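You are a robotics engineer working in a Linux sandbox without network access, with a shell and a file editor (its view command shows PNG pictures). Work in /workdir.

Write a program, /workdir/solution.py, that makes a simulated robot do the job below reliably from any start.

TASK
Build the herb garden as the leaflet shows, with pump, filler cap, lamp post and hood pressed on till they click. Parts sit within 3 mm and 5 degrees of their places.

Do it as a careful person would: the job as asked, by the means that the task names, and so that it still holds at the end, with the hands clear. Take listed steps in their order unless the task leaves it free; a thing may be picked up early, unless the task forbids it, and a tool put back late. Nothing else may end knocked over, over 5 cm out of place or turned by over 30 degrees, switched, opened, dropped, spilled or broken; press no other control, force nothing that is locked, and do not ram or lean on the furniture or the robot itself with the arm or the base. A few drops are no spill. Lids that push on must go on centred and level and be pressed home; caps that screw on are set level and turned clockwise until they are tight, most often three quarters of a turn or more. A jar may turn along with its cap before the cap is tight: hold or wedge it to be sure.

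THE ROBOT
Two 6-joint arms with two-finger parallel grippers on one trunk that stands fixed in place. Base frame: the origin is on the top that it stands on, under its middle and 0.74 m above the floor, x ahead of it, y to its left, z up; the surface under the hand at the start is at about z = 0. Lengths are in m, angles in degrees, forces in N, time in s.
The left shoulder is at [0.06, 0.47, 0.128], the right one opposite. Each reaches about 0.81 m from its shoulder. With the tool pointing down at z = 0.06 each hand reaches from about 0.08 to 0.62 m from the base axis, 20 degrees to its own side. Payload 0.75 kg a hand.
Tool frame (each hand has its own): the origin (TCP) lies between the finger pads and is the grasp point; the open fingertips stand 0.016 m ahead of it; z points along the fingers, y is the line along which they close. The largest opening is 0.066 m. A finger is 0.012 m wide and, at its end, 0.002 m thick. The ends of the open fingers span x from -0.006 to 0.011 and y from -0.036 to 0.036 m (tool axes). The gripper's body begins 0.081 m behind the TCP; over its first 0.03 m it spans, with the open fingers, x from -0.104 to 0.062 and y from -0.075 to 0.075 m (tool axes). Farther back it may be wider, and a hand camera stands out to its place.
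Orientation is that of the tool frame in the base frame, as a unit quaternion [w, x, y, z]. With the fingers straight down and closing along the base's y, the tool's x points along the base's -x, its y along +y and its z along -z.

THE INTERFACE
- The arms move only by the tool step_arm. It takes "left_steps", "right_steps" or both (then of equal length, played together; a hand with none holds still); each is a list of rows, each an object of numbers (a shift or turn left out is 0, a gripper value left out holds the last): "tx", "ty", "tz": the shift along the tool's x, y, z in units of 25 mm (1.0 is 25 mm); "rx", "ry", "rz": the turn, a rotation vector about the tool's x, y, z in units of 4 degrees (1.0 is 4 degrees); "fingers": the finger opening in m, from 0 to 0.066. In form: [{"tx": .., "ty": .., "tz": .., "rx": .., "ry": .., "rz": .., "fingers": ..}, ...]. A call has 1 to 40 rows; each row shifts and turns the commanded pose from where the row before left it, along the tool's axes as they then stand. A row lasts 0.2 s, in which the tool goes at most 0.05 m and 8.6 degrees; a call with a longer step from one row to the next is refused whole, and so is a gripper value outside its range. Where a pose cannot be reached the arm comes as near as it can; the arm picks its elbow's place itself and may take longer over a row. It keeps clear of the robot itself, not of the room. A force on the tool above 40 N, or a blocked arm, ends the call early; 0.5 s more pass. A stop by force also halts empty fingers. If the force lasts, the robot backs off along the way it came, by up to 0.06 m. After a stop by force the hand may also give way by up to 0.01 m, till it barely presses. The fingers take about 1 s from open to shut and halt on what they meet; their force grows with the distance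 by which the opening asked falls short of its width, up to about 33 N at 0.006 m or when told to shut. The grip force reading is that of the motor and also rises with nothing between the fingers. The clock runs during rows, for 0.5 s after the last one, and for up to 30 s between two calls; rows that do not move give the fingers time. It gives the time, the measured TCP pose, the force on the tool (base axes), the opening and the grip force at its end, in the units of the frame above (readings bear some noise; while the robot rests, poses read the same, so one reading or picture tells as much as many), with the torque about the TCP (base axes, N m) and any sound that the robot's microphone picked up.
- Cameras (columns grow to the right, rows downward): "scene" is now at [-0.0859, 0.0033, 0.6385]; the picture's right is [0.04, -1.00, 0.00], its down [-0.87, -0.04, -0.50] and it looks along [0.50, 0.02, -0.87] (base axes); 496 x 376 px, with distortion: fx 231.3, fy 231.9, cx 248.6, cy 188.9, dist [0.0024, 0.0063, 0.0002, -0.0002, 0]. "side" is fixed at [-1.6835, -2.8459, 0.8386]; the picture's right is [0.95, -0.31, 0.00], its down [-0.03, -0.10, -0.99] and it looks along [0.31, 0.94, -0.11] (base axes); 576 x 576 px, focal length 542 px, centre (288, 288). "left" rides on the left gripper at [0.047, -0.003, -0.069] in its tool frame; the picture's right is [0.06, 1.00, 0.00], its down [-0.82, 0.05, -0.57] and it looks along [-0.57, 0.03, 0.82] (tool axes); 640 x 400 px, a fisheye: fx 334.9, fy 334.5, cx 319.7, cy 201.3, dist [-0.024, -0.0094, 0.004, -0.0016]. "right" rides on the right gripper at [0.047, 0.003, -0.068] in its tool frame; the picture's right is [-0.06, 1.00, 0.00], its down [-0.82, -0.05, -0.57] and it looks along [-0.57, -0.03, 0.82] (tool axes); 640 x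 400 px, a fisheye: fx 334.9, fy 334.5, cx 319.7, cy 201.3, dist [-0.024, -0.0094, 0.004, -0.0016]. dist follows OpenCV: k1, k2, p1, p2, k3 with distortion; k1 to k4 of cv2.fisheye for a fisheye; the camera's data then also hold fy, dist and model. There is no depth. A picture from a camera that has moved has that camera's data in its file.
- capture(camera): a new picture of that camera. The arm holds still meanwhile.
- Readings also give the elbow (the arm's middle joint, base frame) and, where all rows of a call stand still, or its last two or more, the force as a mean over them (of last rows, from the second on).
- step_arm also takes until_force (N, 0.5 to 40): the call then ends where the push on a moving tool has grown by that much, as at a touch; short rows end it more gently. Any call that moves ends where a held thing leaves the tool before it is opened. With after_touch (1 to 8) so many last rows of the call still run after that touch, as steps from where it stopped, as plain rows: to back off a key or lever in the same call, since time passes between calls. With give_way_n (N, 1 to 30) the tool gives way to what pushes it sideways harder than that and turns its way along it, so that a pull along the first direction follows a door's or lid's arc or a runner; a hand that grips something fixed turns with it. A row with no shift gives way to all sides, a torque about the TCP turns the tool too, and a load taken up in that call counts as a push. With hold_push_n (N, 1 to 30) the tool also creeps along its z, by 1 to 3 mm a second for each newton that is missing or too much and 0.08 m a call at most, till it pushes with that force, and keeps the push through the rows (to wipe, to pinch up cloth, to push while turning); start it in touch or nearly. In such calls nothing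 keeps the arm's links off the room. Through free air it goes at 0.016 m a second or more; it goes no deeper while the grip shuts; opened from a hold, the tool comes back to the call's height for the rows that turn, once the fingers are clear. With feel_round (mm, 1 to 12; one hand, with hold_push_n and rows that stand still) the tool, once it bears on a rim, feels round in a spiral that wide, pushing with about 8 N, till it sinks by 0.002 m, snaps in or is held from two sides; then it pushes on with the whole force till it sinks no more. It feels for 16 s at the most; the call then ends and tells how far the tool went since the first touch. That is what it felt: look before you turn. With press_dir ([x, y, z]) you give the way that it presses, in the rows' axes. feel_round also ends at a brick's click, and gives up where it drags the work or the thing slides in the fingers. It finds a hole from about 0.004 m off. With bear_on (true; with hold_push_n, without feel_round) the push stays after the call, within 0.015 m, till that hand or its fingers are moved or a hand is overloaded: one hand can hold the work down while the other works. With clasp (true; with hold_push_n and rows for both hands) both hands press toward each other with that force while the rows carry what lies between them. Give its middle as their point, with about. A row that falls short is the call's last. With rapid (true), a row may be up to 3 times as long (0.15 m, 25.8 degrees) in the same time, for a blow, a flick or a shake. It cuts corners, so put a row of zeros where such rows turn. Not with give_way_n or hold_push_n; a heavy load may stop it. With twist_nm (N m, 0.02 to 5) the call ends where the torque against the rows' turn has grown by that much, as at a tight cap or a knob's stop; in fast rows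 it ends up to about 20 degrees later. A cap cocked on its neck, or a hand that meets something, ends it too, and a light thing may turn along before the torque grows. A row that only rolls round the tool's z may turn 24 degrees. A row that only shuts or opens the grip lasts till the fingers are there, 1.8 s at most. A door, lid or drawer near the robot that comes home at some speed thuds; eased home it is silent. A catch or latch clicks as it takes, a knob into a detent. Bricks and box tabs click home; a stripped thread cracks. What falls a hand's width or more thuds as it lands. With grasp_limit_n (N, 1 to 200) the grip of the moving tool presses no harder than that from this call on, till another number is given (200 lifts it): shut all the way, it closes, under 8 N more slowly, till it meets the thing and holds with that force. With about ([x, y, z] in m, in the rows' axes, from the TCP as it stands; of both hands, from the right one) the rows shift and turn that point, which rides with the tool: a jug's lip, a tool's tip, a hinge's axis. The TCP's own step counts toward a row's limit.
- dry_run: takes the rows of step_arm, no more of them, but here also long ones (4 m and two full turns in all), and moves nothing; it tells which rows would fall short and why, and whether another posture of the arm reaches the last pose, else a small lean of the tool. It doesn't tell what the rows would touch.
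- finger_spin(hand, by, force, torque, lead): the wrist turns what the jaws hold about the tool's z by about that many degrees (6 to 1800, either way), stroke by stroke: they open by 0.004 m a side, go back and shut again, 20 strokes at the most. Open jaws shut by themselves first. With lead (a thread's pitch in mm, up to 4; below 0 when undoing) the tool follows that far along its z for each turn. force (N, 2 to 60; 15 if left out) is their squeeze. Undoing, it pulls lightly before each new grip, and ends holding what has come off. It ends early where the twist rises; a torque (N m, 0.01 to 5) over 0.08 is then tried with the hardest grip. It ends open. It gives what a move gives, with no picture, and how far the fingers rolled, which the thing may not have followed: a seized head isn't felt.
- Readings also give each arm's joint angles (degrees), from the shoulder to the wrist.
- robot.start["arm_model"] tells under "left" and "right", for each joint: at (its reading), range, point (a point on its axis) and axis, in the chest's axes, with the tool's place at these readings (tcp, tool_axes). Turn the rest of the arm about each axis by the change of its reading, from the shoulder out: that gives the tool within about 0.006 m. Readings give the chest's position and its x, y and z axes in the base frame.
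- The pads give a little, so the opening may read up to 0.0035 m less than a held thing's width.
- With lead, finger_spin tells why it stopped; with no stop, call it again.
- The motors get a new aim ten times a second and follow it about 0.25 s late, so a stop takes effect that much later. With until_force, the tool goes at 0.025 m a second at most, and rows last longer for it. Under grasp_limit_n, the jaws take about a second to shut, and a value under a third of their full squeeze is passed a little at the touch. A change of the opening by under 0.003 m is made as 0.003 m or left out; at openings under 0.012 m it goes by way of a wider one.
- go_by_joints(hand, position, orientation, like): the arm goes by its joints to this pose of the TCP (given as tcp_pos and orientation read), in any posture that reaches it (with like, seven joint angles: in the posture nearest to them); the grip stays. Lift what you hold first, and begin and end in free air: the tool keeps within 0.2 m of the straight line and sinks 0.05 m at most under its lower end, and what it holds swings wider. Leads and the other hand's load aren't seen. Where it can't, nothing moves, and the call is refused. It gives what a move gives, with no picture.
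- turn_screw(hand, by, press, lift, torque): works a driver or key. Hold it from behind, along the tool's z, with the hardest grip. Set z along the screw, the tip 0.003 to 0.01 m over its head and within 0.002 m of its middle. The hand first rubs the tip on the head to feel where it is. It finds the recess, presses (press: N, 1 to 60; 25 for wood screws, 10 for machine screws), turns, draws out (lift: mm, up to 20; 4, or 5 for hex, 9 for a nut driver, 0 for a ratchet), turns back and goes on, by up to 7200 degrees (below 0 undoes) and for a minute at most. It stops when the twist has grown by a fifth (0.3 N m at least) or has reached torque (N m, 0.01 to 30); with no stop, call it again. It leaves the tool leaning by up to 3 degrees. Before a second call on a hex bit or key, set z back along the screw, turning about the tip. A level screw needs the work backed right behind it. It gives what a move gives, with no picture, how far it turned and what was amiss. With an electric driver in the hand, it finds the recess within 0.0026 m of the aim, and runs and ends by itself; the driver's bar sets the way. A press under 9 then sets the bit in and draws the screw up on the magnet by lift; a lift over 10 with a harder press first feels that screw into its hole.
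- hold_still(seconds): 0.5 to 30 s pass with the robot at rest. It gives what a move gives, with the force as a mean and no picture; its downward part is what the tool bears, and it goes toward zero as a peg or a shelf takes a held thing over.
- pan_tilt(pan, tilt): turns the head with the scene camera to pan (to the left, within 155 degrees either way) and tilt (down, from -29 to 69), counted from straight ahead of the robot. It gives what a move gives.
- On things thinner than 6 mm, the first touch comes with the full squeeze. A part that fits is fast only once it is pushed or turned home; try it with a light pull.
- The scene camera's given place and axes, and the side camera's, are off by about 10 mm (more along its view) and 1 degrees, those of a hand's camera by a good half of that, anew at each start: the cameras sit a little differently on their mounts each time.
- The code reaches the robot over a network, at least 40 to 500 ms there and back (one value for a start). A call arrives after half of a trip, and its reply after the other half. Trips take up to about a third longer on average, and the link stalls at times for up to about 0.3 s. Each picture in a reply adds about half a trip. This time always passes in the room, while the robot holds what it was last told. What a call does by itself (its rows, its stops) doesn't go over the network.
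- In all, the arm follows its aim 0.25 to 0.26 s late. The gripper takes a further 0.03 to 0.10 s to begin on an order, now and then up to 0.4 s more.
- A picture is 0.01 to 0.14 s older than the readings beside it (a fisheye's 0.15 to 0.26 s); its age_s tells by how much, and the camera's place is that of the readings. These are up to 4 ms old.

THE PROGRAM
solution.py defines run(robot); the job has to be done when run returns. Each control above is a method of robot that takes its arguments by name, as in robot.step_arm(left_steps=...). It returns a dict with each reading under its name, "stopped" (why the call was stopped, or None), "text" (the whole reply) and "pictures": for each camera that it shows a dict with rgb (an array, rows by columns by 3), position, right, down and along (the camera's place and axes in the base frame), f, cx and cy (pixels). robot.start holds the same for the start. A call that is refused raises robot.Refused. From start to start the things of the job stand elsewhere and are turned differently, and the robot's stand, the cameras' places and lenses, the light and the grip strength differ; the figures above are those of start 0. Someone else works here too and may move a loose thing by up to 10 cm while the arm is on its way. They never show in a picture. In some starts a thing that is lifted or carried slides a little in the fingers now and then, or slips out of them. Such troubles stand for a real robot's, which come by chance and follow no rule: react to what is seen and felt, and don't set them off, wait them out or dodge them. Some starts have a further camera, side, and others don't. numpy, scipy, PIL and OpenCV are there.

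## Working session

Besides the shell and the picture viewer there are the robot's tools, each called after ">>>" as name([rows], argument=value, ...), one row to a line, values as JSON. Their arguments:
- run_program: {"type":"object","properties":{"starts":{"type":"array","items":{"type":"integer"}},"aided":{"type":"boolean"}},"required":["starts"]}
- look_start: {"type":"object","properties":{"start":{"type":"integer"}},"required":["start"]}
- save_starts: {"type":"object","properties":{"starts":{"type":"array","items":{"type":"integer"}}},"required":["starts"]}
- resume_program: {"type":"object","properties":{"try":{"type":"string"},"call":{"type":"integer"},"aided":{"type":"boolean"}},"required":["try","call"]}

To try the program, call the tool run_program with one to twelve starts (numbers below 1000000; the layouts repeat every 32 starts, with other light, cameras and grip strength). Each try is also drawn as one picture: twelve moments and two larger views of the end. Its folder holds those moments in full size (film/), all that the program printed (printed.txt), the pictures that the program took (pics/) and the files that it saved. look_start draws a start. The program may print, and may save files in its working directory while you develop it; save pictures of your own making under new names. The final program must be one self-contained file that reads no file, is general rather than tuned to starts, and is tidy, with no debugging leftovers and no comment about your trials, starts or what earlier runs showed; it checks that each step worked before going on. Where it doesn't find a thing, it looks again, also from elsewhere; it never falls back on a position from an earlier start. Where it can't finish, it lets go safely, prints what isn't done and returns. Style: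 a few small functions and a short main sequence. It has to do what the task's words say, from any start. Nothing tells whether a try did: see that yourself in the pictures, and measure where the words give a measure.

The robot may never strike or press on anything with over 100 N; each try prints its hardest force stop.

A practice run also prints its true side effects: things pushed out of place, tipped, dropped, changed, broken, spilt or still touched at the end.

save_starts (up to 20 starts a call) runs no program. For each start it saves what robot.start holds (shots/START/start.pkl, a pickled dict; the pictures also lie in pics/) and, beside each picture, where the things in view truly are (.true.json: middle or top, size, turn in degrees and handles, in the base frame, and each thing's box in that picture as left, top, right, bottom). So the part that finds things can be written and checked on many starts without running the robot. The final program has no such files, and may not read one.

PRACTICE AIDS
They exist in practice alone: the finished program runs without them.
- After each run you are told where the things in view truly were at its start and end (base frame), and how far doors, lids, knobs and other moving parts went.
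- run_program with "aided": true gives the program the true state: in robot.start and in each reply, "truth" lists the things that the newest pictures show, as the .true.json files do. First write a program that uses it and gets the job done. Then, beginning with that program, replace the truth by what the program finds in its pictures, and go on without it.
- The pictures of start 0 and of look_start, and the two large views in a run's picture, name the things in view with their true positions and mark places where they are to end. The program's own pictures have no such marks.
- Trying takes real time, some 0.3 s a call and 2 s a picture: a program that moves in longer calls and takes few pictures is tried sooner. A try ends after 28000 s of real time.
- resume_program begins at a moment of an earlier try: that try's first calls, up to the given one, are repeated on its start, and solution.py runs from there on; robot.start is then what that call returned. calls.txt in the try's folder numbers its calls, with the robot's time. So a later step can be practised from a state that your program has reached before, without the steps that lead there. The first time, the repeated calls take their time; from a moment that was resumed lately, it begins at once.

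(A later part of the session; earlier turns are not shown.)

```bash
cd /workdir; cmp solution.py tmp/solution_028.py && echo same; wc -l src/*.py
```

```text
same
   66 src/a_geom.py
   54 src/b_kin.py
  272 src/c_view.py
   76 src/d_parts.py
  221 src/e_arm.py
  302 src/f_plan.py
  343 src/g_find.py
  208 src/h_job.py
  296 src/i_work.py
   92 src/j_main.py
 1930 total
```

```bash
cd /workdir; cat src/i_work.py
```

```text
# ---------------------------------------------------------------- handling

# A seat: the part's place on its base (mm), how far it goes in (mm), the force that makes it click,
# and the heights (mm) from which it may be let go where the fingers cannot follow it all the way.
Seat = namedtuple('Seat', 'kind base place depth force drops')
SEATS = ([Seat('pump', 'tank', (16, 0, 6), 4, 30, (0,)), Seat('float', 'tank', (-43, 0, 6), 23, 0, (0,)),
          Seat('deck', 'tank', (0, 0, 67), 28, 0, (0,)), Seat('cap', 'deck', (0, 0, 23), 11, 30, (0,))]
         + [Seat('pot', 'deck', (0, y, -28), 40, 0, (1, 4, 8)) for y in HOLES]
         + [Seat('plug', 'deck', (0, y, -24), 47, 0, (3, 8, 14)) for y in HOLES]
         + [Seat('dome', 'deck', (0, y, 12), 20, 0, (0,)) for y in HOLES[::-1]]
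         + [Seat('post', 'tank', (76, 0, 50), 25, 30, (0,)), Seat('hood', 'post', (0, 0, 235), 16, 30, (4,))])
NUDGES = 0.0013 * np.array([(0, 0), (0, 0), (0, 1), (0, -1), (1, 0), (-1, 0),
                            (1, 1), (-1, -1), (-1, 1), (1, -1), (0, 2), (0, -2)])


def seat_poses(bench, seat):
    """The poses of a part in its seat. Loose parts keep nearer to the tank's lines than the deck, which has some play."""
    place = bench.the(seat.base).pose @ pose(np.array(seat.place) / 1000)
    play = (apply(bench.origin, np.array(seat.place) / 1000) - place[:3, 3])[:2]
    if seat.base == 'deck' and not seat.force and np.hypot(*play) < 0.003:
        place = shift(*0.7 * play) @ place
    return [place @ turn(Z, degrees) for degrees in HANDLING[seat.kind].alike]


def off_seat(bench, seat, part):
    """How far a part is from its seat: sideways and upward in metres, and turned in degrees."""
    poses = seat_poses(bench, seat)
    offset = part.middle - apply(poses[0], part.centre)
    twist = 0 if len(poses) > 2 else min(angle(T[:3, 0], part.pose[:3, 0]) for T in poses)
    return np.hypot(*offset[:2]), offset[2], max(twist, angle(poses[0][:3, 2], part.pose[:3, 2]))


def part_in(bench, seat):
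    """The part that sits in this seat, or None."""
    for part in bench.loose(seat.kind):
        aside, up, turned = off_seat(bench, seat, part)
        near = aside < (0.0024 if part.kind == 'dome' else 0.004) and -0.004 < up < (0.008 if seat.force else 0.004)
        if part.clicked or near and turned < (7 if seat.force else 5) and not part.in_doubt:
            return part
    return None


def see_part(bench, arm, part):
    """Looks at a part from close by and corrects its pose; tells whether it is where it was thought to be."""
    view, others = arm.look(), bench.without(part)
    found = fit_part(part.kind, part.pose, [view], others, (3, 3, 1.5), (2, 2, 4), (12, 8, 5, 3, 2))
    note('see', part.kind, found.share, found.count, (Thing(part.kind, found.pose).middle - part.middle) * 1000)
    part.in_doubt = found.count < 10 or found.share < (0.8 if found.count < 25 else 0.42)
    if not part.in_doubt:
        part.pose = right_way_round(part.kind, found.pose, [view], others)
        part.in_doubt = part.pose is not found.pose
    return not part.in_doubt


def see_load(arm, view):
    """Corrects how the part sits in the fingers."""
    part = arm.load
    covariance = carried(doubt([2.5, 0.7, 2.5], [2, 6, 2]), inverse(arm.held))
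    found = fit(part.shape, part.pose, [view], covariance, (12, 8, 5, 3, 2))
    if found.share < 0.55:
        wide = carried(doubt([5, 0.7, 5], [3, 15, 3]), inverse(arm.held))
        found = max(found, fit_from_afar(part.shape, part.pose, view, wide, 2000), key=merit)
    note('load', part.kind, found.share, found.count, mm(inverse(arm.tool) @ found.pose @ inverse(arm.held)))
    if found.share > 0.4:
        part.pose, arm.held = found.pose, inverse(arm.tool) @ found.pose
    return found.share > 0.4 and arm.has_hold()


def see_base(bench, base, view):
    """Corrects the pose of all that is built so far from the part that the next one goes on."""
    found = fit_part(base.kind, base.pose, [view], bench.without(base), (1, 1, 0.5), (0.1, 0.1, 0.5), (12, 8, 5, 3, 2))
    note('base', base.kind, found.share, found.count, mm(inverse(base.pose) @ found.pose))
    if found.share > 0.5 and found.count > 11:
        bench.shift_built(base, found.pose)
    elif found.share < 0.3 and found.count > 40:
        bench.the('tank').in_doubt = True
        raise Trouble('the %s is not where it was' % base.kind)


def see_post(bench, arm):
    """Measures the post's top from straight above, since the hood is going to hide it."""
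    post = bench.the('post')
    bench.call_on(arm)
    arm.fingers(OPEN)
    bench.move(arm, arm.joints_for(post.pose @ grips(275, 0, [40], [90 * arm.outward])[0].pose))
    found = fit_part('post top', post.pose, [arm.look()], (), (2, 2, 1), (0.1, 0.1, 1), (16, 12, 8, 5, 3, 2))
    note('post top', found.share, found.count, mm(inverse(post.pose) @ found.pose))
    if found.share > 0.55:
        post.pose = found.pose


def lower(arm, T, stride=0.015):
    """Goes straight down to a pose in short legs; tells whether nothing was in the way."""
    heights = np.linspace(arm.short_of(T), 0, 2 + int(abs(arm.short_of(T)) / stride))[1:]
    for height in heights:
        arm.glide(shift(z=height) @ T, free=False)
        note('lower', height * 1000, miss(arm, T), arm.force, arm.stopped)
        if arm.stopped or arm.short_of(T) - height > 0.0055:
            return False
    return True


def rise(arm, height):
    """Goes straight up, as far as it can."""
    for part in (1, 0.7, 0.4):
        path = arm.line(arm.tool, shift(z=part * height) @ arm.tool)
        if path:
            return arm.follow(path, 0.012)
    return None


def approach(bench, arm, part, T, opening):
    """Brings the opened hand over a pose at the part, and makes sure by sight that the part is there."""
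    bench.call_on(arm)
    arm.fingers(opening)
    bench.move(arm, arm.joints_for(shift(z=HOVER) @ T))
    if not see_part(bench, arm, part):
        part.tried.append(T)
        raise Trouble('the %s is not to be seen where it was' % part.kind)


def take(bench, plan, part):
    arm, grip = plan.arm, plan.grip
    approach(bench, arm, part, part.pose @ grip.pose, grip.opening)
    T, part.in_doubt = part.pose @ grip.pose, True
    part.tried.append(T)
    arm.glide(shift(z=0.022) @ T)
    arm.settle(shift(z=0.022) @ T, height=0.004)
    if not lower(arm, T, 0.012):
        rise(arm, HOVER)
        raise Trouble('the fingers met something at the %s' % part.kind)
    arm.settle(T, tries=3)
    arm.fingers(0, HANDLING[part.kind].force)
    note('gripped', arm.width * 1000, grip.width * 1000, miss(arm, T))
    arm.grip = grip
    if not arm.has_hold() or arm.width > grip.width + 0.003:
        let_go(arm)
        raise Trouble('the %s was not gripped well' % part.kind)
    arm.load, arm.held, arm.source = part, inverse(arm.tool) @ part.pose, part.pose
    arm.held[1, 3] -= (arm.held @ grip.pose)[1, 3]
    rise(arm, HOVER)
    if arm.stopped or not arm.has_hold():
        raise Trouble('the %s did not come along' % part.kind)


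def aim_for(bench, arm, goals, height):
    """The tool's pose that brings the part, as it now sits in the fingers, to the handiest of the goals."""
    as_held = arm.grip._replace(pose=inverse(arm.held))
    nearest = sorted(goals, key=lambda T: -np.trace(T[:3, :3].T @ arm.load.pose[:3, :3]))
    for some in (nearest[:1], nearest):
        index = cheapest_reach(arm, some, as_held, bench.without(arm.load), height, 30)[1]
        if index is not None:
            return some[index] @ as_held.pose
    return nearest[0] @ as_held.pose


def let_go(arm):
    arm.fingers(arm.grip.opening)
    arm.load = None
    rise(arm, HOVER)


def press_home(arm, T, force):
    """Presses harder and harder till there is a click; tells whether there was."""
    clicks = arm.clicks
    for push in np.linspace(force / 5, force, 5):
        arm.press(T, push)
        note('press', push, miss(arm, T), arm.force, arm.stopped, arm.clicks - clicks)
        if arm.clicks > clicks or arm.stopped:
            break
    arm.press(T, 0)
    return arm.clicks > clicks


def line_up(bench, arm, seat, drop, nudge):
    """Brings the held part to just over its seat by sight; gives the tool's pose with the part let down."""
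    above = seat.depth / 1000 - drop + 0.005
    for tries in (2, 5):
        view = arm.look()
        if not see_load(arm, view):
            raise Trouble('the %s has shifted in the fingers' % seat.kind)
        if seat.base != 'post':
            see_base(bench, bench.the(seat.base), view)
        T = aim_for(bench, arm, [shift(*nudge, drop) @ goal for goal in seat_poses(bench, seat)], above)
        arm.glide(shift(z=above) @ T)
        arm.settle(shift(z=above) @ T, 0.0006, 0.002, tries)
        note('above', miss(arm, T))
    return T


def enter(arm, seat, T, depth):
    """Lowers the held part into its seat; tells whether it went in. The hood would tilt on a rim, so that is looked at."""
    mouth = shift(z=max(0, depth - 0.008)) @ T
    if not lower(arm, mouth, 0.007):
        return False
    if seat.kind == 'hood':
        height = (mouth @ arm.held)[2, 3]
        if not see_load(arm, arm.look()) or arm.load.pose[2, 3] > height + 0.005:
            return False
        note('entered', (arm.load.pose[2, 3] - height) * 1000)
    return lower(arm, T)


def put_in(bench, plan, seat, drop):
    """Brings the held part over its seat, lines it up and lowers it in; where it lands on a rim it tries beside."""
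    arm, part, depth = plan.arm, plan.arm.load, seat.depth / 1000 - drop
    bench.move(arm, arm.joints_for(shift(z=depth + 0.02) @ plan.goal @ inverse(arm.held)))
    clicks, force = arm.clicks, 0 if drop else seat.force
    for nudge in NUDGES:
        T = line_up(bench, arm, seat, drop, nudge)
        if enter(arm, seat, T, depth) or force and arm.short_of(T) < depth / 2:
            break
        rise(arm, depth + 0.017 - arm.short_of(T))
    else:
        raise Trouble('the %s does not go in' % part.kind)
    if not arm.has_hold():
        raise Trouble('the %s slipped out' % part.kind)
    if force and arm.clicks == clicks:
        press_home(arm, T, force)
    part.clicked, part.pushes = bool(seat.force) and arm.clicks > clicks, 0
    if force and not part.clicked and arm.short_of(T) < -0.006:
        rise(arm, depth + 0.025)
        raise Trouble('the %s has missed its seat' % part.kind)
    let_go(arm)
    part.pose = shift(z=0 if seat.force else -drop) @ T @ arm.held
    see_part(bench, arm, part)


def push_home(bench, seat, part):
    """Presses on top of a part that sits in its seat, with the fingertips."""
    top = apply(part.pose, part.shape.skin[:, 2].max() * Z)
    poses = [pose(top) @ turn(Z, bearing) @ turn(Y, lean) @ DOWN @ pose(-TIP)
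             for lean in both_ways(0, 15, 30, 40, 50) for bearing in ROUND[::2]]
    fingertips, things = Grip(np.eye(4), 0, 0.04, 0), bench.without(part)
    reaches = [(*cheapest_reach(arm, poses, fingertips, things, HOVER, 12, part.tried), arm) for arm in bench.arms]
    _, index, arm = min(reaches, key=lambda reach: reach[0])
    if index is None:
        raise Trouble('the %s cannot be reached' % part.kind)
    approach(bench, arm, part, poses[index], fingertips.opening)
    T = pose(apply(part.pose, part.shape.skin[:, 2].max() * Z) - top) @ poses[index]
    arm.fingers(0)
    arm.glide(shift(z=0.01) @ T)
    arm.settle(shift(z=0.01) @ T)
    clicks = arm.clicks
    lower(arm, T)
    press_home(arm, T, seat.force + 4)
    part.clicked, part.pushes = arm.clicks > clicks, part.pushes + 1
    rise(arm, HOVER)
    arm.fingers(fingertips.opening)
    see_part(bench, arm, part)


def set_down(bench, plan):
    """Sets the held part down at the plan's goal."""
    arm, part = plan.arm, plan.arm.load
    bench.move(arm, arm.joints_for(shift(z=0.03) @ plan.goal @ inverse(arm.held)))
    see_load(arm, arm.look())
    T = aim_for(bench, arm, [plan.goal], 0.03)
    arm.glide(shift(z=0.02) @ T)
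    if lower(arm, T, 0.01):
        arm.settle(shift(z=-0.001) @ T, 0.003, 0.002, 2)
    let_go(arm)
    see_part(bench, arm, part)


def work_on(bench, seat):
    """Does the next thing that brings a part nearer to this seat."""
    goals = seat_poses(bench, seat)
    parts = sorted(bench.loose(seat.kind), key=lambda part: np.linalg.norm(part.middle - goals[0][:3, 3]) - part.pose[2, 2])
    if not parts:
        return bench.look_everywhere()
    parts = [part for part in parts if np.linalg.norm(part.pose[:3, 3] - goals[0][:3, 3]) < 0.035] or parts
    for part in parts:
        ways = ways_to_take(bench.arms, part, bench.without(part))
        for drop in np.array(seat.drops) / 1000:
            plan = plan_move(ways, [shift(z=drop) @ T for T in goals], bench.without(part), seat.depth / 1000 + 0.02 - drop)
            if plan:
                note('=====', seat.kind, seat.place[1], 'drop', drop, 'from', part.middle * 1000, 'tilt', angle(part.pose[:3, 2], Z), plan.arm.side, plan.cost, 'leans', angle((part.pose @ plan.grip.pose)[:3, 2], -Z), angle((plan.goal @ plan.grip.pose)[:3, 2], -Z))
                if seat.base == 'post':
                    see_post(bench, plan.arm)
                take(bench, plan, part)
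                return put_in(bench, plan, seat, drop)
    goals = [shift(z=seat.drops[-1] / 1000) @ T for T in goals]
    neighbours = [(gap(other.shape, other.pose, parts), other) for other in bench.loose() if other not in parts]
    for part in parts + [other for room, other in sorted(neighbours, key=lambda item: item[0]) if room < AMPLE]:
        things = bench.without(part)
        ways = ways_to_take(bench.arms, part, things, MAKESHIFTS.get(part.kind, ()))
        plan = plan_rest(ways, part, things, goals if part in parts else [])
        if plan:
            note('===== rest', part.kind, 'from', part.middle * 1000, 'tilt', angle(part.pose[:3, 2], Z), plan.arm.side, plan.cost, 'tilt', angle(plan.goal[:3, 2], Z), plan.goal[:3, 3] * 1000, 'leans', angle((part.pose @ plan.grip.pose)[:3, 2], -Z), angle((plan.goal @ plan.grip.pose)[:3, 2], -Z))
            take(bench, plan, part)
            return set_down(bench, plan)
    parts[0].in_doubt = True
    raise Trouble('the %s cannot be reached' % seat.kind)
```

```bash
cd /workdir; cat src/e_arm.py; cat src/j_main.py; cat dev/z9.py; cat dev/z4.py; cat dev/mk
```

```text
# ---------------------------------------------------------------- the arms

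OPEN = 0.066
STILL = {'tx': 0.0}
TIP = np.array([0.0035, 0, 0.0166])
STIFFNESS = np.array([100, 270, 370, 55, 130, 30.0])
READING_DOUBT = doubt(0.5, 0.08)
MOUNT_DOUBT = doubt([3.7, 3.7, 7], 0.45)
ERROR_SIZES = np.r_[2, 1, 1, 3, 3, 3, 0.014, 0.014, 0.004, [0.005] * 3, np.sqrt(np.diag(MOUNT_DOUBT))]
FINGER = np.array([[8.45, 0, 16.6], [-1.45, 0, 16.7], [-18.35, 4.67, -30], [-28, 7.3, -56], [-28, 60, -56],
                   [29, 60, -50], [29, 40, -38], [17.75, 22, -30], [8.45, 1.97, 16.6]]) / 1000


def finger_outline(width):
    """The edges of both fingers that their camera sees."""
    shape = Shape(2.5, dark=5, gloom=0)
    for side in (1, -1):
        corners = (FINGER + [0, width / 2, 0]) * [1, side, 1]
        for a, b, start, end in ((0, 1, 0.1, 0.9), (1, 2, 0.04, 0.8), (7, 8, 0.3, 0.96)):
            a, b = corners[a], corners[b]
            to_eye = unit([0.047, 0, -0.068] - a)
            out = side * unit(np.cross(b - a, to_eye))
            shape.edge(a + start * (b - a), a + end * (b - a), unit(out + 2 * to_eye), unit(out - 2 * to_eye))
    return shape


def lag(q, way):
    """How far the motors' aim leads the joints that have just turned this way (0: they stand midway)."""
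    elbow = 0.306 * math.sin(math.radians(q[1] + 11.2))
    hand = HAND * forward(np.r_[0, q[1:]])[:3, 2]
    middle = [0, -0.81 - 2.8 * elbow - 1.1 * hand[0], -0.39, 2.3 * hand[1], -hand[0], 0]
    return middle + way * np.array([0.16, 0.87 + 1.45 * elbow, 0.41, 0.15, 0.2, 0.16])


def paced(path, stride):
    """The path of joint angles resampled, with a soft start and end; stride is the longest step in metres."""
    poses = [forward(q) for q in path]
    steps = np.array([step_of(inverse(a) @ b) for a, b in zip(poses, poses[1:])])
    sizes = np.max([np.linalg.norm(steps[:, :3], axis=1), 0.28 * np.linalg.norm(steps[:, 3:], axis=1),
                    0.004 * np.abs(np.diff(path, axis=0)).max(1)], 0)
    gone = np.r_[0, np.cumsum(sizes + 1e-9)]
    count = int(gone[-1] / stride) + 3 if gone[-1] > 0.004 else 1
    speeds = np.minimum(np.minimum(np.arange(count), np.arange(count)[::-1]) + 1, 3)
    marks = gone[-1] * np.cumsum(speeds) / speeds.sum()
    return list(np.array([np.interp(marks, gone, joint) for joint in np.array(path).T]).T)


class Arm:
    """One arm. Its true geometry is learnt from what its camera sees of its own fingers and of the tank."""

    def __init__(self, robot, side):
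        self.robot, self.side, self.outward = robot, side, 1 if side == 'left' else -1
        self.signs = np.array([-1, 1, 1, -1, 1, -1]) if side == 'left' else np.ones(6)
        self.shoulder = np.add(robot.start['chest position'], robot.start['arm_model'][side]['point'][1])
        along, right = [-0.574, 0.0346 * self.outward, 0.8182], [0.0603 * self.outward, 0.9982, 0]
        self.drawn_mount = frame([0.047, -0.003 * self.outward, -0.0682], along, np.cross(along, right))
        self.errors, self.error_doubt = np.zeros(18), np.diag(ERROR_SIZES ** 2)
        self.sightings = []
        self.load, self.grip, self.held, self.source = None, None, np.eye(4), None
        self.white, self.clicks = None, 0
        self.read(robot.start)
        self.aim = self.q + lag(self.q, 0)

    def read(self, reply):
        q = np.delete(reply[self.side + '_joint angles'], 2) * self.signs
        T = pose(reply[self.side + '_tcp_pos'] - self.shoulder,
                 Rotation.from_quat(np.roll(reply[self.side + '_orientation'], -1)).as_matrix())
        other = backward(T)
        self.q = q if other is None or np.abs(other - q).max() > 0.4 else (q + other) / 2
        self.width, self.force = reply[self.side + '_gripper_width'], np.array(reply[self.side + '_ft_force'])
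        self.stopped = reply['stopped']
        self.clicks += len(re.findall(r'heard:.*(snap|click)', reply['text']))
        if self.load:
            self.load.pose = self.tool @ self.held

    def tool_at(self, q, errors=None):
        errors = self.errors if errors is None else errors
        return pose(self.shoulder) @ motion(errors[6:12]) @ forward(q + errors[:6])

    @property
    def tool(self):
        return self.tool_at(self.q)

    def mount(self, errors=None):
        return self.drawn_mount @ motion((self.errors if errors is None else errors)[12:])

    def joints_for(self, T):
        q = backward(inverse(pose(self.shoulder) @ motion(self.errors[6:12])) @ T)
        if q is None:
            return None
        q = q - self.errors[:6]
        return q if (q > LOWEST).all() and (q < HIGHEST).all() else None

    # -- seeing

    def capture(self):
        return View(self.robot.capture(camera=self.side)['pictures'][self.side])

    def look(self):
        return self.placed(self.capture())

    def placed(self, view):
        view.q, view.pose = self.q, self.tool @ self.mount()
        for side in (1, -1):
            view.cover(apply(self.tool, (FINGER + [0, self.width / 2, 0]) * [1, side, 1]), 5)
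        return view

    def expected(self, q, target, errors):
        """Where the camera should see a target; without one, where it should see the fingers."""
        return inverse(self.mount(errors)) @ (np.eye(4) if target is None else inverse(self.tool_at(q, errors)) @ target)

    def misfit(self, q, target, seen):
        """How far a sighting is from what is expected, and how that changes with the arm's errors."""
        misses = np.array([step_of(inverse(seen) @ self.expected(q, target, self.errors + 1e-3 * ERROR_SIZES * nudge))
                           for nudge in np.vstack([np.zeros(18), np.eye(18)])])
        return misses[0], (misses[1:] - misses[0]).T / (1e-3 * ERROR_SIZES)

    def learn(self, view, shape, target):
        """Improves the arm's geometry from a shape of known pose in the view; tells whether it was found."""
        expected = self.expected(self.q, target, self.errors)
        J = self.misfit(self.q, target, expected)[1]
        noise = READING_DOUBT / (25 if target is None else 1)
        covariance = J @ self.error_doubt @ J.T + noise
        found = fit(shape, view.pose @ expected, [view], 4 * covariance, (12, 8, 5, 3, 2))
        if found.share < 0.97 and np.trace(covariance[:3, :3]) > 0.003 ** 2:
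            found = max(found, fit_from_afar(shape, view.pose @ expected, view, 1.3 * covariance), key=lambda f: f.share)
        if found.share < 0.6 or found.count < 50:
            return False
        weight = np.linalg.solve(np.eye(6) + found.information @ noise, found.information)
        self.sightings.append((self.q, target, inverse(view.pose) @ found.pose, weight))
        for _ in range(3 if len(self.sightings) < 16 else 1):
            H, g = np.diag(ERROR_SIZES ** -2.0), self.errors / ERROR_SIZES ** 2
            for *sighting, weight in self.sightings:
                miss, J = self.misfit(*sighting)
                weight = weight / (1 + miss @ weight @ miss / 30 * (len(self.sightings) > 12))
                H, g = H + J.T @ weight @ J, g + J.T @ weight @ miss
            self.errors, self.error_doubt = self.errors - np.linalg.solve(H, g), inverse(H)
        return True

    def calibrate_on(self, tank):
        """Takes a picture and learns from the fingers and the tank in it."""
        view = self.capture()
        if self.learn(view, finger_outline(self.width), None):
            self.learn(self.placed(view), tank.shape, tank.pose)
        return self.placed(view)

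    # -- moving

    def step(self, rows, **options):
        self.read(self.robot.step_arm(**{self.side + '_steps': rows}, **options))

    def send(self, aims, **options):
        path = [self.aim]
        for aim in aims:
            step = step_of(inverse(forward(path[-1])) @ forward(aim))
            parts = 1 + int(max(np.linalg.norm(step[:3]) / 0.046, np.linalg.norm(step[3:]) / 0.135))
            path += list(np.linspace(path[-1], aim, parts + 1)[1:])
        rows = rows_along(path) + [STILL] * 2
        for some in np.array_split(rows, 1 + (len(rows) - 1) // 40):
            self.step(list(some), **options)
            if self.stopped:
                break
        self.aim = self.q.copy() if self.stopped else path[-1]

    def follow(self, path, stride=0.03, free=True):
        """Moves through these joint angles, leading each joint by what its friction holds back."""
        start, path = self.q, paced([self.q] + list(path), stride)
        aims, way = [], np.zeros(6)
        for before, q in zip([start] + path, path):
            way = np.where(np.abs(q - before) > 0.02, np.sign(q - before), way)
            aims.append(q + lag(q, way))
        self.send(aims)
        if free and not self.stopped:
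            lead, low, high = self.aim - self.q, lag(self.q, -1), lag(self.q, 1)
            moved = (self.q - path[max(0, len(path) - 4)] if len(path) > 3 else self.q - start) * way > 0.08
            self.aim += 0.7 * (np.where(moved, lag(self.q, way), np.clip(lead, low, high)) - lead)

    def line(self, start, end):
        """The joint angles along the straight way between two poses, or None where the arm cannot go."""
        step = step_of(inverse(start) @ end)
        count = 1 + int(max(np.linalg.norm(step[:3]) / 0.015, np.linalg.norm(step[3:]) / 0.1))
        path = [self.joints_for(start @ motion(step * k / count)) for k in range(1, count + 1)]
        return None if any(q is None for q in path) else path

    def glide(self, T, stride=0.012, free=True):
        path = self.line(self.tool, T)
        if path is None:
            raise Trouble('out of reach')
        self.follow(path, stride, free)

    def settle(self, T, across=0.001, height=0.0015, tries=5):
        """Corrects the pose till the fingertips are where they are meant to be."""
        for _ in range(tries):
            miss = apply(self.tool, TIP) - apply(T, TIP)
            if np.hypot(*miss[:2]) < across and abs(miss[2]) < height:
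                break
            self.glide(T)

    def short_of(self, T):
        """How far the fingertips are above where they would be in this pose."""
        return apply(self.tool, TIP)[2] - apply(T, TIP)[2]

    def press(self, T, force):
        """Bears straight down with about this force, keeping over the pose T."""
        q = self.joints_for(shift(z=self.short_of(T)) @ T)
        q = self.q if q is None else q
        lead = -force * np.degrees(np.degrees(jacobian(q)[2])) / STIFFNESS
        self.send([q + lag(q, np.clip(lead / 0.3, -1, 1)) + lead])

    def fingers(self, width, force=200):
        if abs(self.width - width) > 0.001:
            self.step([{'fingers': width}, STILL], grasp_limit_n=force)

    def has_hold(self):
        return self.width > max(0.002, self.grip.width - 0.006)


class Trouble(Exception):
    """A step did not work out; the message says why."""


# ---------------------------------------------------------------- the job

MOST_STEPS = 20


def put_away(bench, arm):
    """Frees a hand: sets what it still holds down in the open, or else back where it came from."""
    part = arm.load
    arm.step([STILL] * 6)
    if not arm.has_hold():
        return let_go(arm)
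    see_load(arm, arm.look())
    way, things = Plan(0, arm, arm.grip._replace(pose=inverse(arm.held)), None), bench.without(part)
    for tilt in HANDLING[part.kind].rests + (180,):
        for plan in plans_to_rest([way], part, things, tilt):
            return set_down(bench, plan)
    return set_down(bench, way._replace(goal=arm.source))


def drop_off(arm):
    """Lowers what the hand holds till it bears on something, and lets go."""
    for _ in range(40):
        T = shift(z=-0.01) @ arm.tool
        if arm.line(arm.tool, T) is None or not lower(arm, T):
            break
    let_go(arm)


def next_step(bench, seat):
    """Does what is most pressing: frees a hand, looks for a part, fetches one, presses it home or ticks it off."""
    for arm in bench.arms:
        if arm.load:
            return put_away(bench, arm)
    for thing in bench.things:
        if thing.in_doubt:
            return bench.look_for(thing)
    review(bench, seat)
    for other in open_seats(bench):
        part = other.kind == seat.kind and part_in(bench, other)
        if part and (part.clicked or not seat.force):
            return tick_off(bench, other, part)
    part = part_in(bench, seat)
    return push_home(bench, seat, part) if part and part.pushes < 2 else work_on(bench, seat)


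def tick_off(bench, seat, part):
    if part.clicked:
        part.pose = seat_poses(bench, seat)[0]
    bench.built[part], part.in_doubt = seat, False


def open_seats(bench):
    return [seat for seat in SEATS if seat not in bench.built.values()]


def build(bench):
    """Fills the seats in their order, and gives up at one that takes too many steps."""
    steps = Counter()
    while open_seats(bench) and max(steps.values(), default=0) < MOST_STEPS:
        seat = open_seats(bench)[0]
        steps[seat] += 1
        try:
            next_step(bench, seat)
        except (Trouble, bench.robot.Refused) as trouble:
            note('TROUBLE', str(trouble))
            print('Trying again:', trouble)
            if any(arm.stopped for arm in bench.arms):
                bench.doubt_domes()


def stand_back(bench):
    for arm in bench.arms:
        try:
            if arm.load:
                drop_off(arm)
            bench.park(arm)
        except (Trouble, bench.robot.Refused):
            rise(arm, 0.1)


def run(robot):
    bench = Bench(robot)
    try:
        bench.survey()
        build(bench)
    except Exception as trouble:
        print('Stopped:', trouble)
    stand_back(bench)
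    left = [seat.kind for seat in open_seats(bench)]
    print('Not done: ' + ', '.join(left) if left else 'The herb garden is built.')
exec(open('/workdir/dev/off.py').read())
R={}
for pat in sys.argv[1:]:
 for run in sorted(glob.glob('/workdir/runs/'+pat)):
    name=run.split('/')[-1]; txt=open(run+'/log.txt').read()
    if 'DONE' not in txt: continue
    L=looks(name); s=int(run.split('start')[1]); tank=np.array([.2557,-.0008+(.05 if s%32 in(7,10) else 0)])
    def truth_at(n,kind,h):
        for m in sorted(L):
            if m>=n:
                for t in L[m]['truth'] or []:
                    r=(np.array(t['centre'][:2])-tank)*1000-[0,h]
                    if t['name']==kind and np.hypot(*r)<8 and t['centre'][2]>.07: return r
    for seg in txt.split('=====')[1:]:
        w=seg.split(); kind=w[0]
        if kind not in('plug','pot','dome'): continue
        h=int(w[1]); first=seg.split('CHECKPOINT')[0]
        if 'TROUBLE' in first or 'off seat' not in first: continue
        vec=lambda p:[np.array(m.split(),float) for m in re.findall(p,first)]
        lo=vec(r'lower [\d.]+ \[([^\]]*)\]'); se=vec(r'see \w+ [\d.]+ \d+ \[([^\]]*)\]'); n=int(re.findall(r'\n *(\d+) +[\d.]+ see',first)[-1])
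        nm={'plug':'seed plug','pot':'net pot','dome':'seedling dome'}[kind]
        t=truth_at(n,nm,h); te=truth_at(max(L)-3,nm,h); dk=truth_at(n,'pot deck',0); pot=truth_at(n,'net pot',h)
        if t is None or dk is None or pot is None: continue
        d=L[max(k for k in L if k<n)]; 
        believed=[T for k,T in d['things'] if k=='deck'][0]; b=(apply(believed,[0,h/1000,0])[:2]-tank)*1000-[0,h]
        tilt=float(re.search(r'tilt ([\d.]+)',first).group(1)); lean=float(first.split('\n')[0].split()[-1])
        R.setdefault(kind,[]).append([*t,*lo[-1][:3],*se[-1][:2],*dk,*pot,*b,*(te if te is not None else t),h,s,tilt,lean,w[w.index('tilt')+2]=='left'])
pickle.dump(R,open('/workdir/tmp/z9.pkl','wb'))
for kind,a in R.items():
    a=np.array(a,float); print(kind,len(a),'mean',a[:,:2].mean(0),'sd',a[:,:2].std(0),'| miss mean',a[:,2:5].mean(0),'sd',a[:,2:5].std(0),'| see sd',a[:,5:7].std(0),'later moved sd',(a[:,13:15]-a[:,:2]).std(0),'deck belief err',(a[:,11:13]-a[:,7:9]).mean(0),(a[:,11:13]-a[:,7:9]).std(0))
    for label,cols in(('miss',[2]),('see',[5]),('deck',[7]),('miss deck',[2,7]),('miss deck beliefdeck',[2,7,11]),('miss pot',[2,9]),('miss see deck',[2,5,7])):
        X_=np.vstack([a[:,[c+k for c in cols]]-a[:,[c+k for c in cols]].mean(0) for k in(0,1)]); y=np.r_[a[:,0]-a[:,0].mean(),a[:,1]-a[:,1].mean()]
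        c=np.linalg.lstsq(X_,y,rcond=None)[0]; print('   ',label,c,'resid %.2f'%(y-X_@c).std())
    for h in HOLES: print('   hole',h,a[a[:,15]==h,:2].mean(0),a[a[:,15]==h,:2].std(0),'miss',a[a[:,15]==h,2:5].mean(0))
exec(open('/workdir/dev/off.py').read())
A={}
for run in sorted(glob.glob('/workdir/runs/'+sys.argv[1])):
    if 'DONE' not in open(run+'/log.txt').read(): continue
    L=looks(run.split('/')[-1]); s=int(run.split('start')[1])
    first=L[min(L)]['truth']; f=[t for d in L.values() for t in d['truth'] or [] if t['name']=='level float'][0]['centre']; tank=np.array([f[0]-0.155,f[1]-0.300])
    last={}
    for n in sorted(L):
        for t in L[n]['truth'] or []:
            c=np.array(t['centre']); r=c[:2]-tank
            if t['name'] in('pot deck','filler cap','lamp post','lamp hood','level float','water pump'): last[t['name'],0]=t
            elif abs(r[0])<.01 and c[2]>.07 and min(abs(r[1]*1000-h) for h in HOLES)<10: last[t['name'],min(HOLES,key=lambda h:abs(r[1]*1000-h))]=t
    deck=last['pot deck',0]
    for (k,h),t in last.items():
        r=(np.array(t['centre'][:2])-tank)*1000-[0,h]; rd=(np.array(t['centre'][:2])-deck['centre'][:2])*1000-[0,h]
        A.setdefault(k,[]).append([*r,*rd,t['tilt'],t['centre'][2]*1000,s,h])
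for k,a in A.items():
    a=np.array(a); m=np.median(a[:,:2],0)
    print(k,len(a),'median',m,'sd',a[:,:2].std(0),'max from tank %.2f'%np.hypot(*(a[:,:2]-m*(k not in('net pot','seed plug','seedling dome'))).T).max(),'max from deck %.2f'%np.hypot(*a[:,2:4].T).max(),'tilt max',a[:,4].max(),'z',a[:,5].min(),a[:,5].max())
    if k in('net pot','seed plug','seedling dome'): print('   sorted tank',np.sort(np.hypot(*a[:,:2].T))[-8:],'deck',np.sort(np.hypot(*a[:,2:4].T))[-8:],'tilts',np.sort(a[:,4])[-6:])
print(first[0])
for k in('net pot','seed plug','seedling dome'):
    a=np.array(A[k]); print(k,[(int(r[6]),int(r[7]),round(r[0]),round(r[1]),'deck',round(r[2]),round(r[3])) for r in a if np.hypot(*r[:2])>2.1])
#!/bin/bash
# mk            -> fresh logged build;  mk RUN i -> resume after seat i
cd /workdir; if [ -n "$1" ]; then echo "def run(robot): resumed(robot,'$1',$2)" > dev/r.py; grep "CHECKPOINT s$2\$" runs/$1/log.txt; else : > dev/r.py; fi
dev/build.sh dev/head.py dev/aid.py dev/x5.py dev/r.py
```

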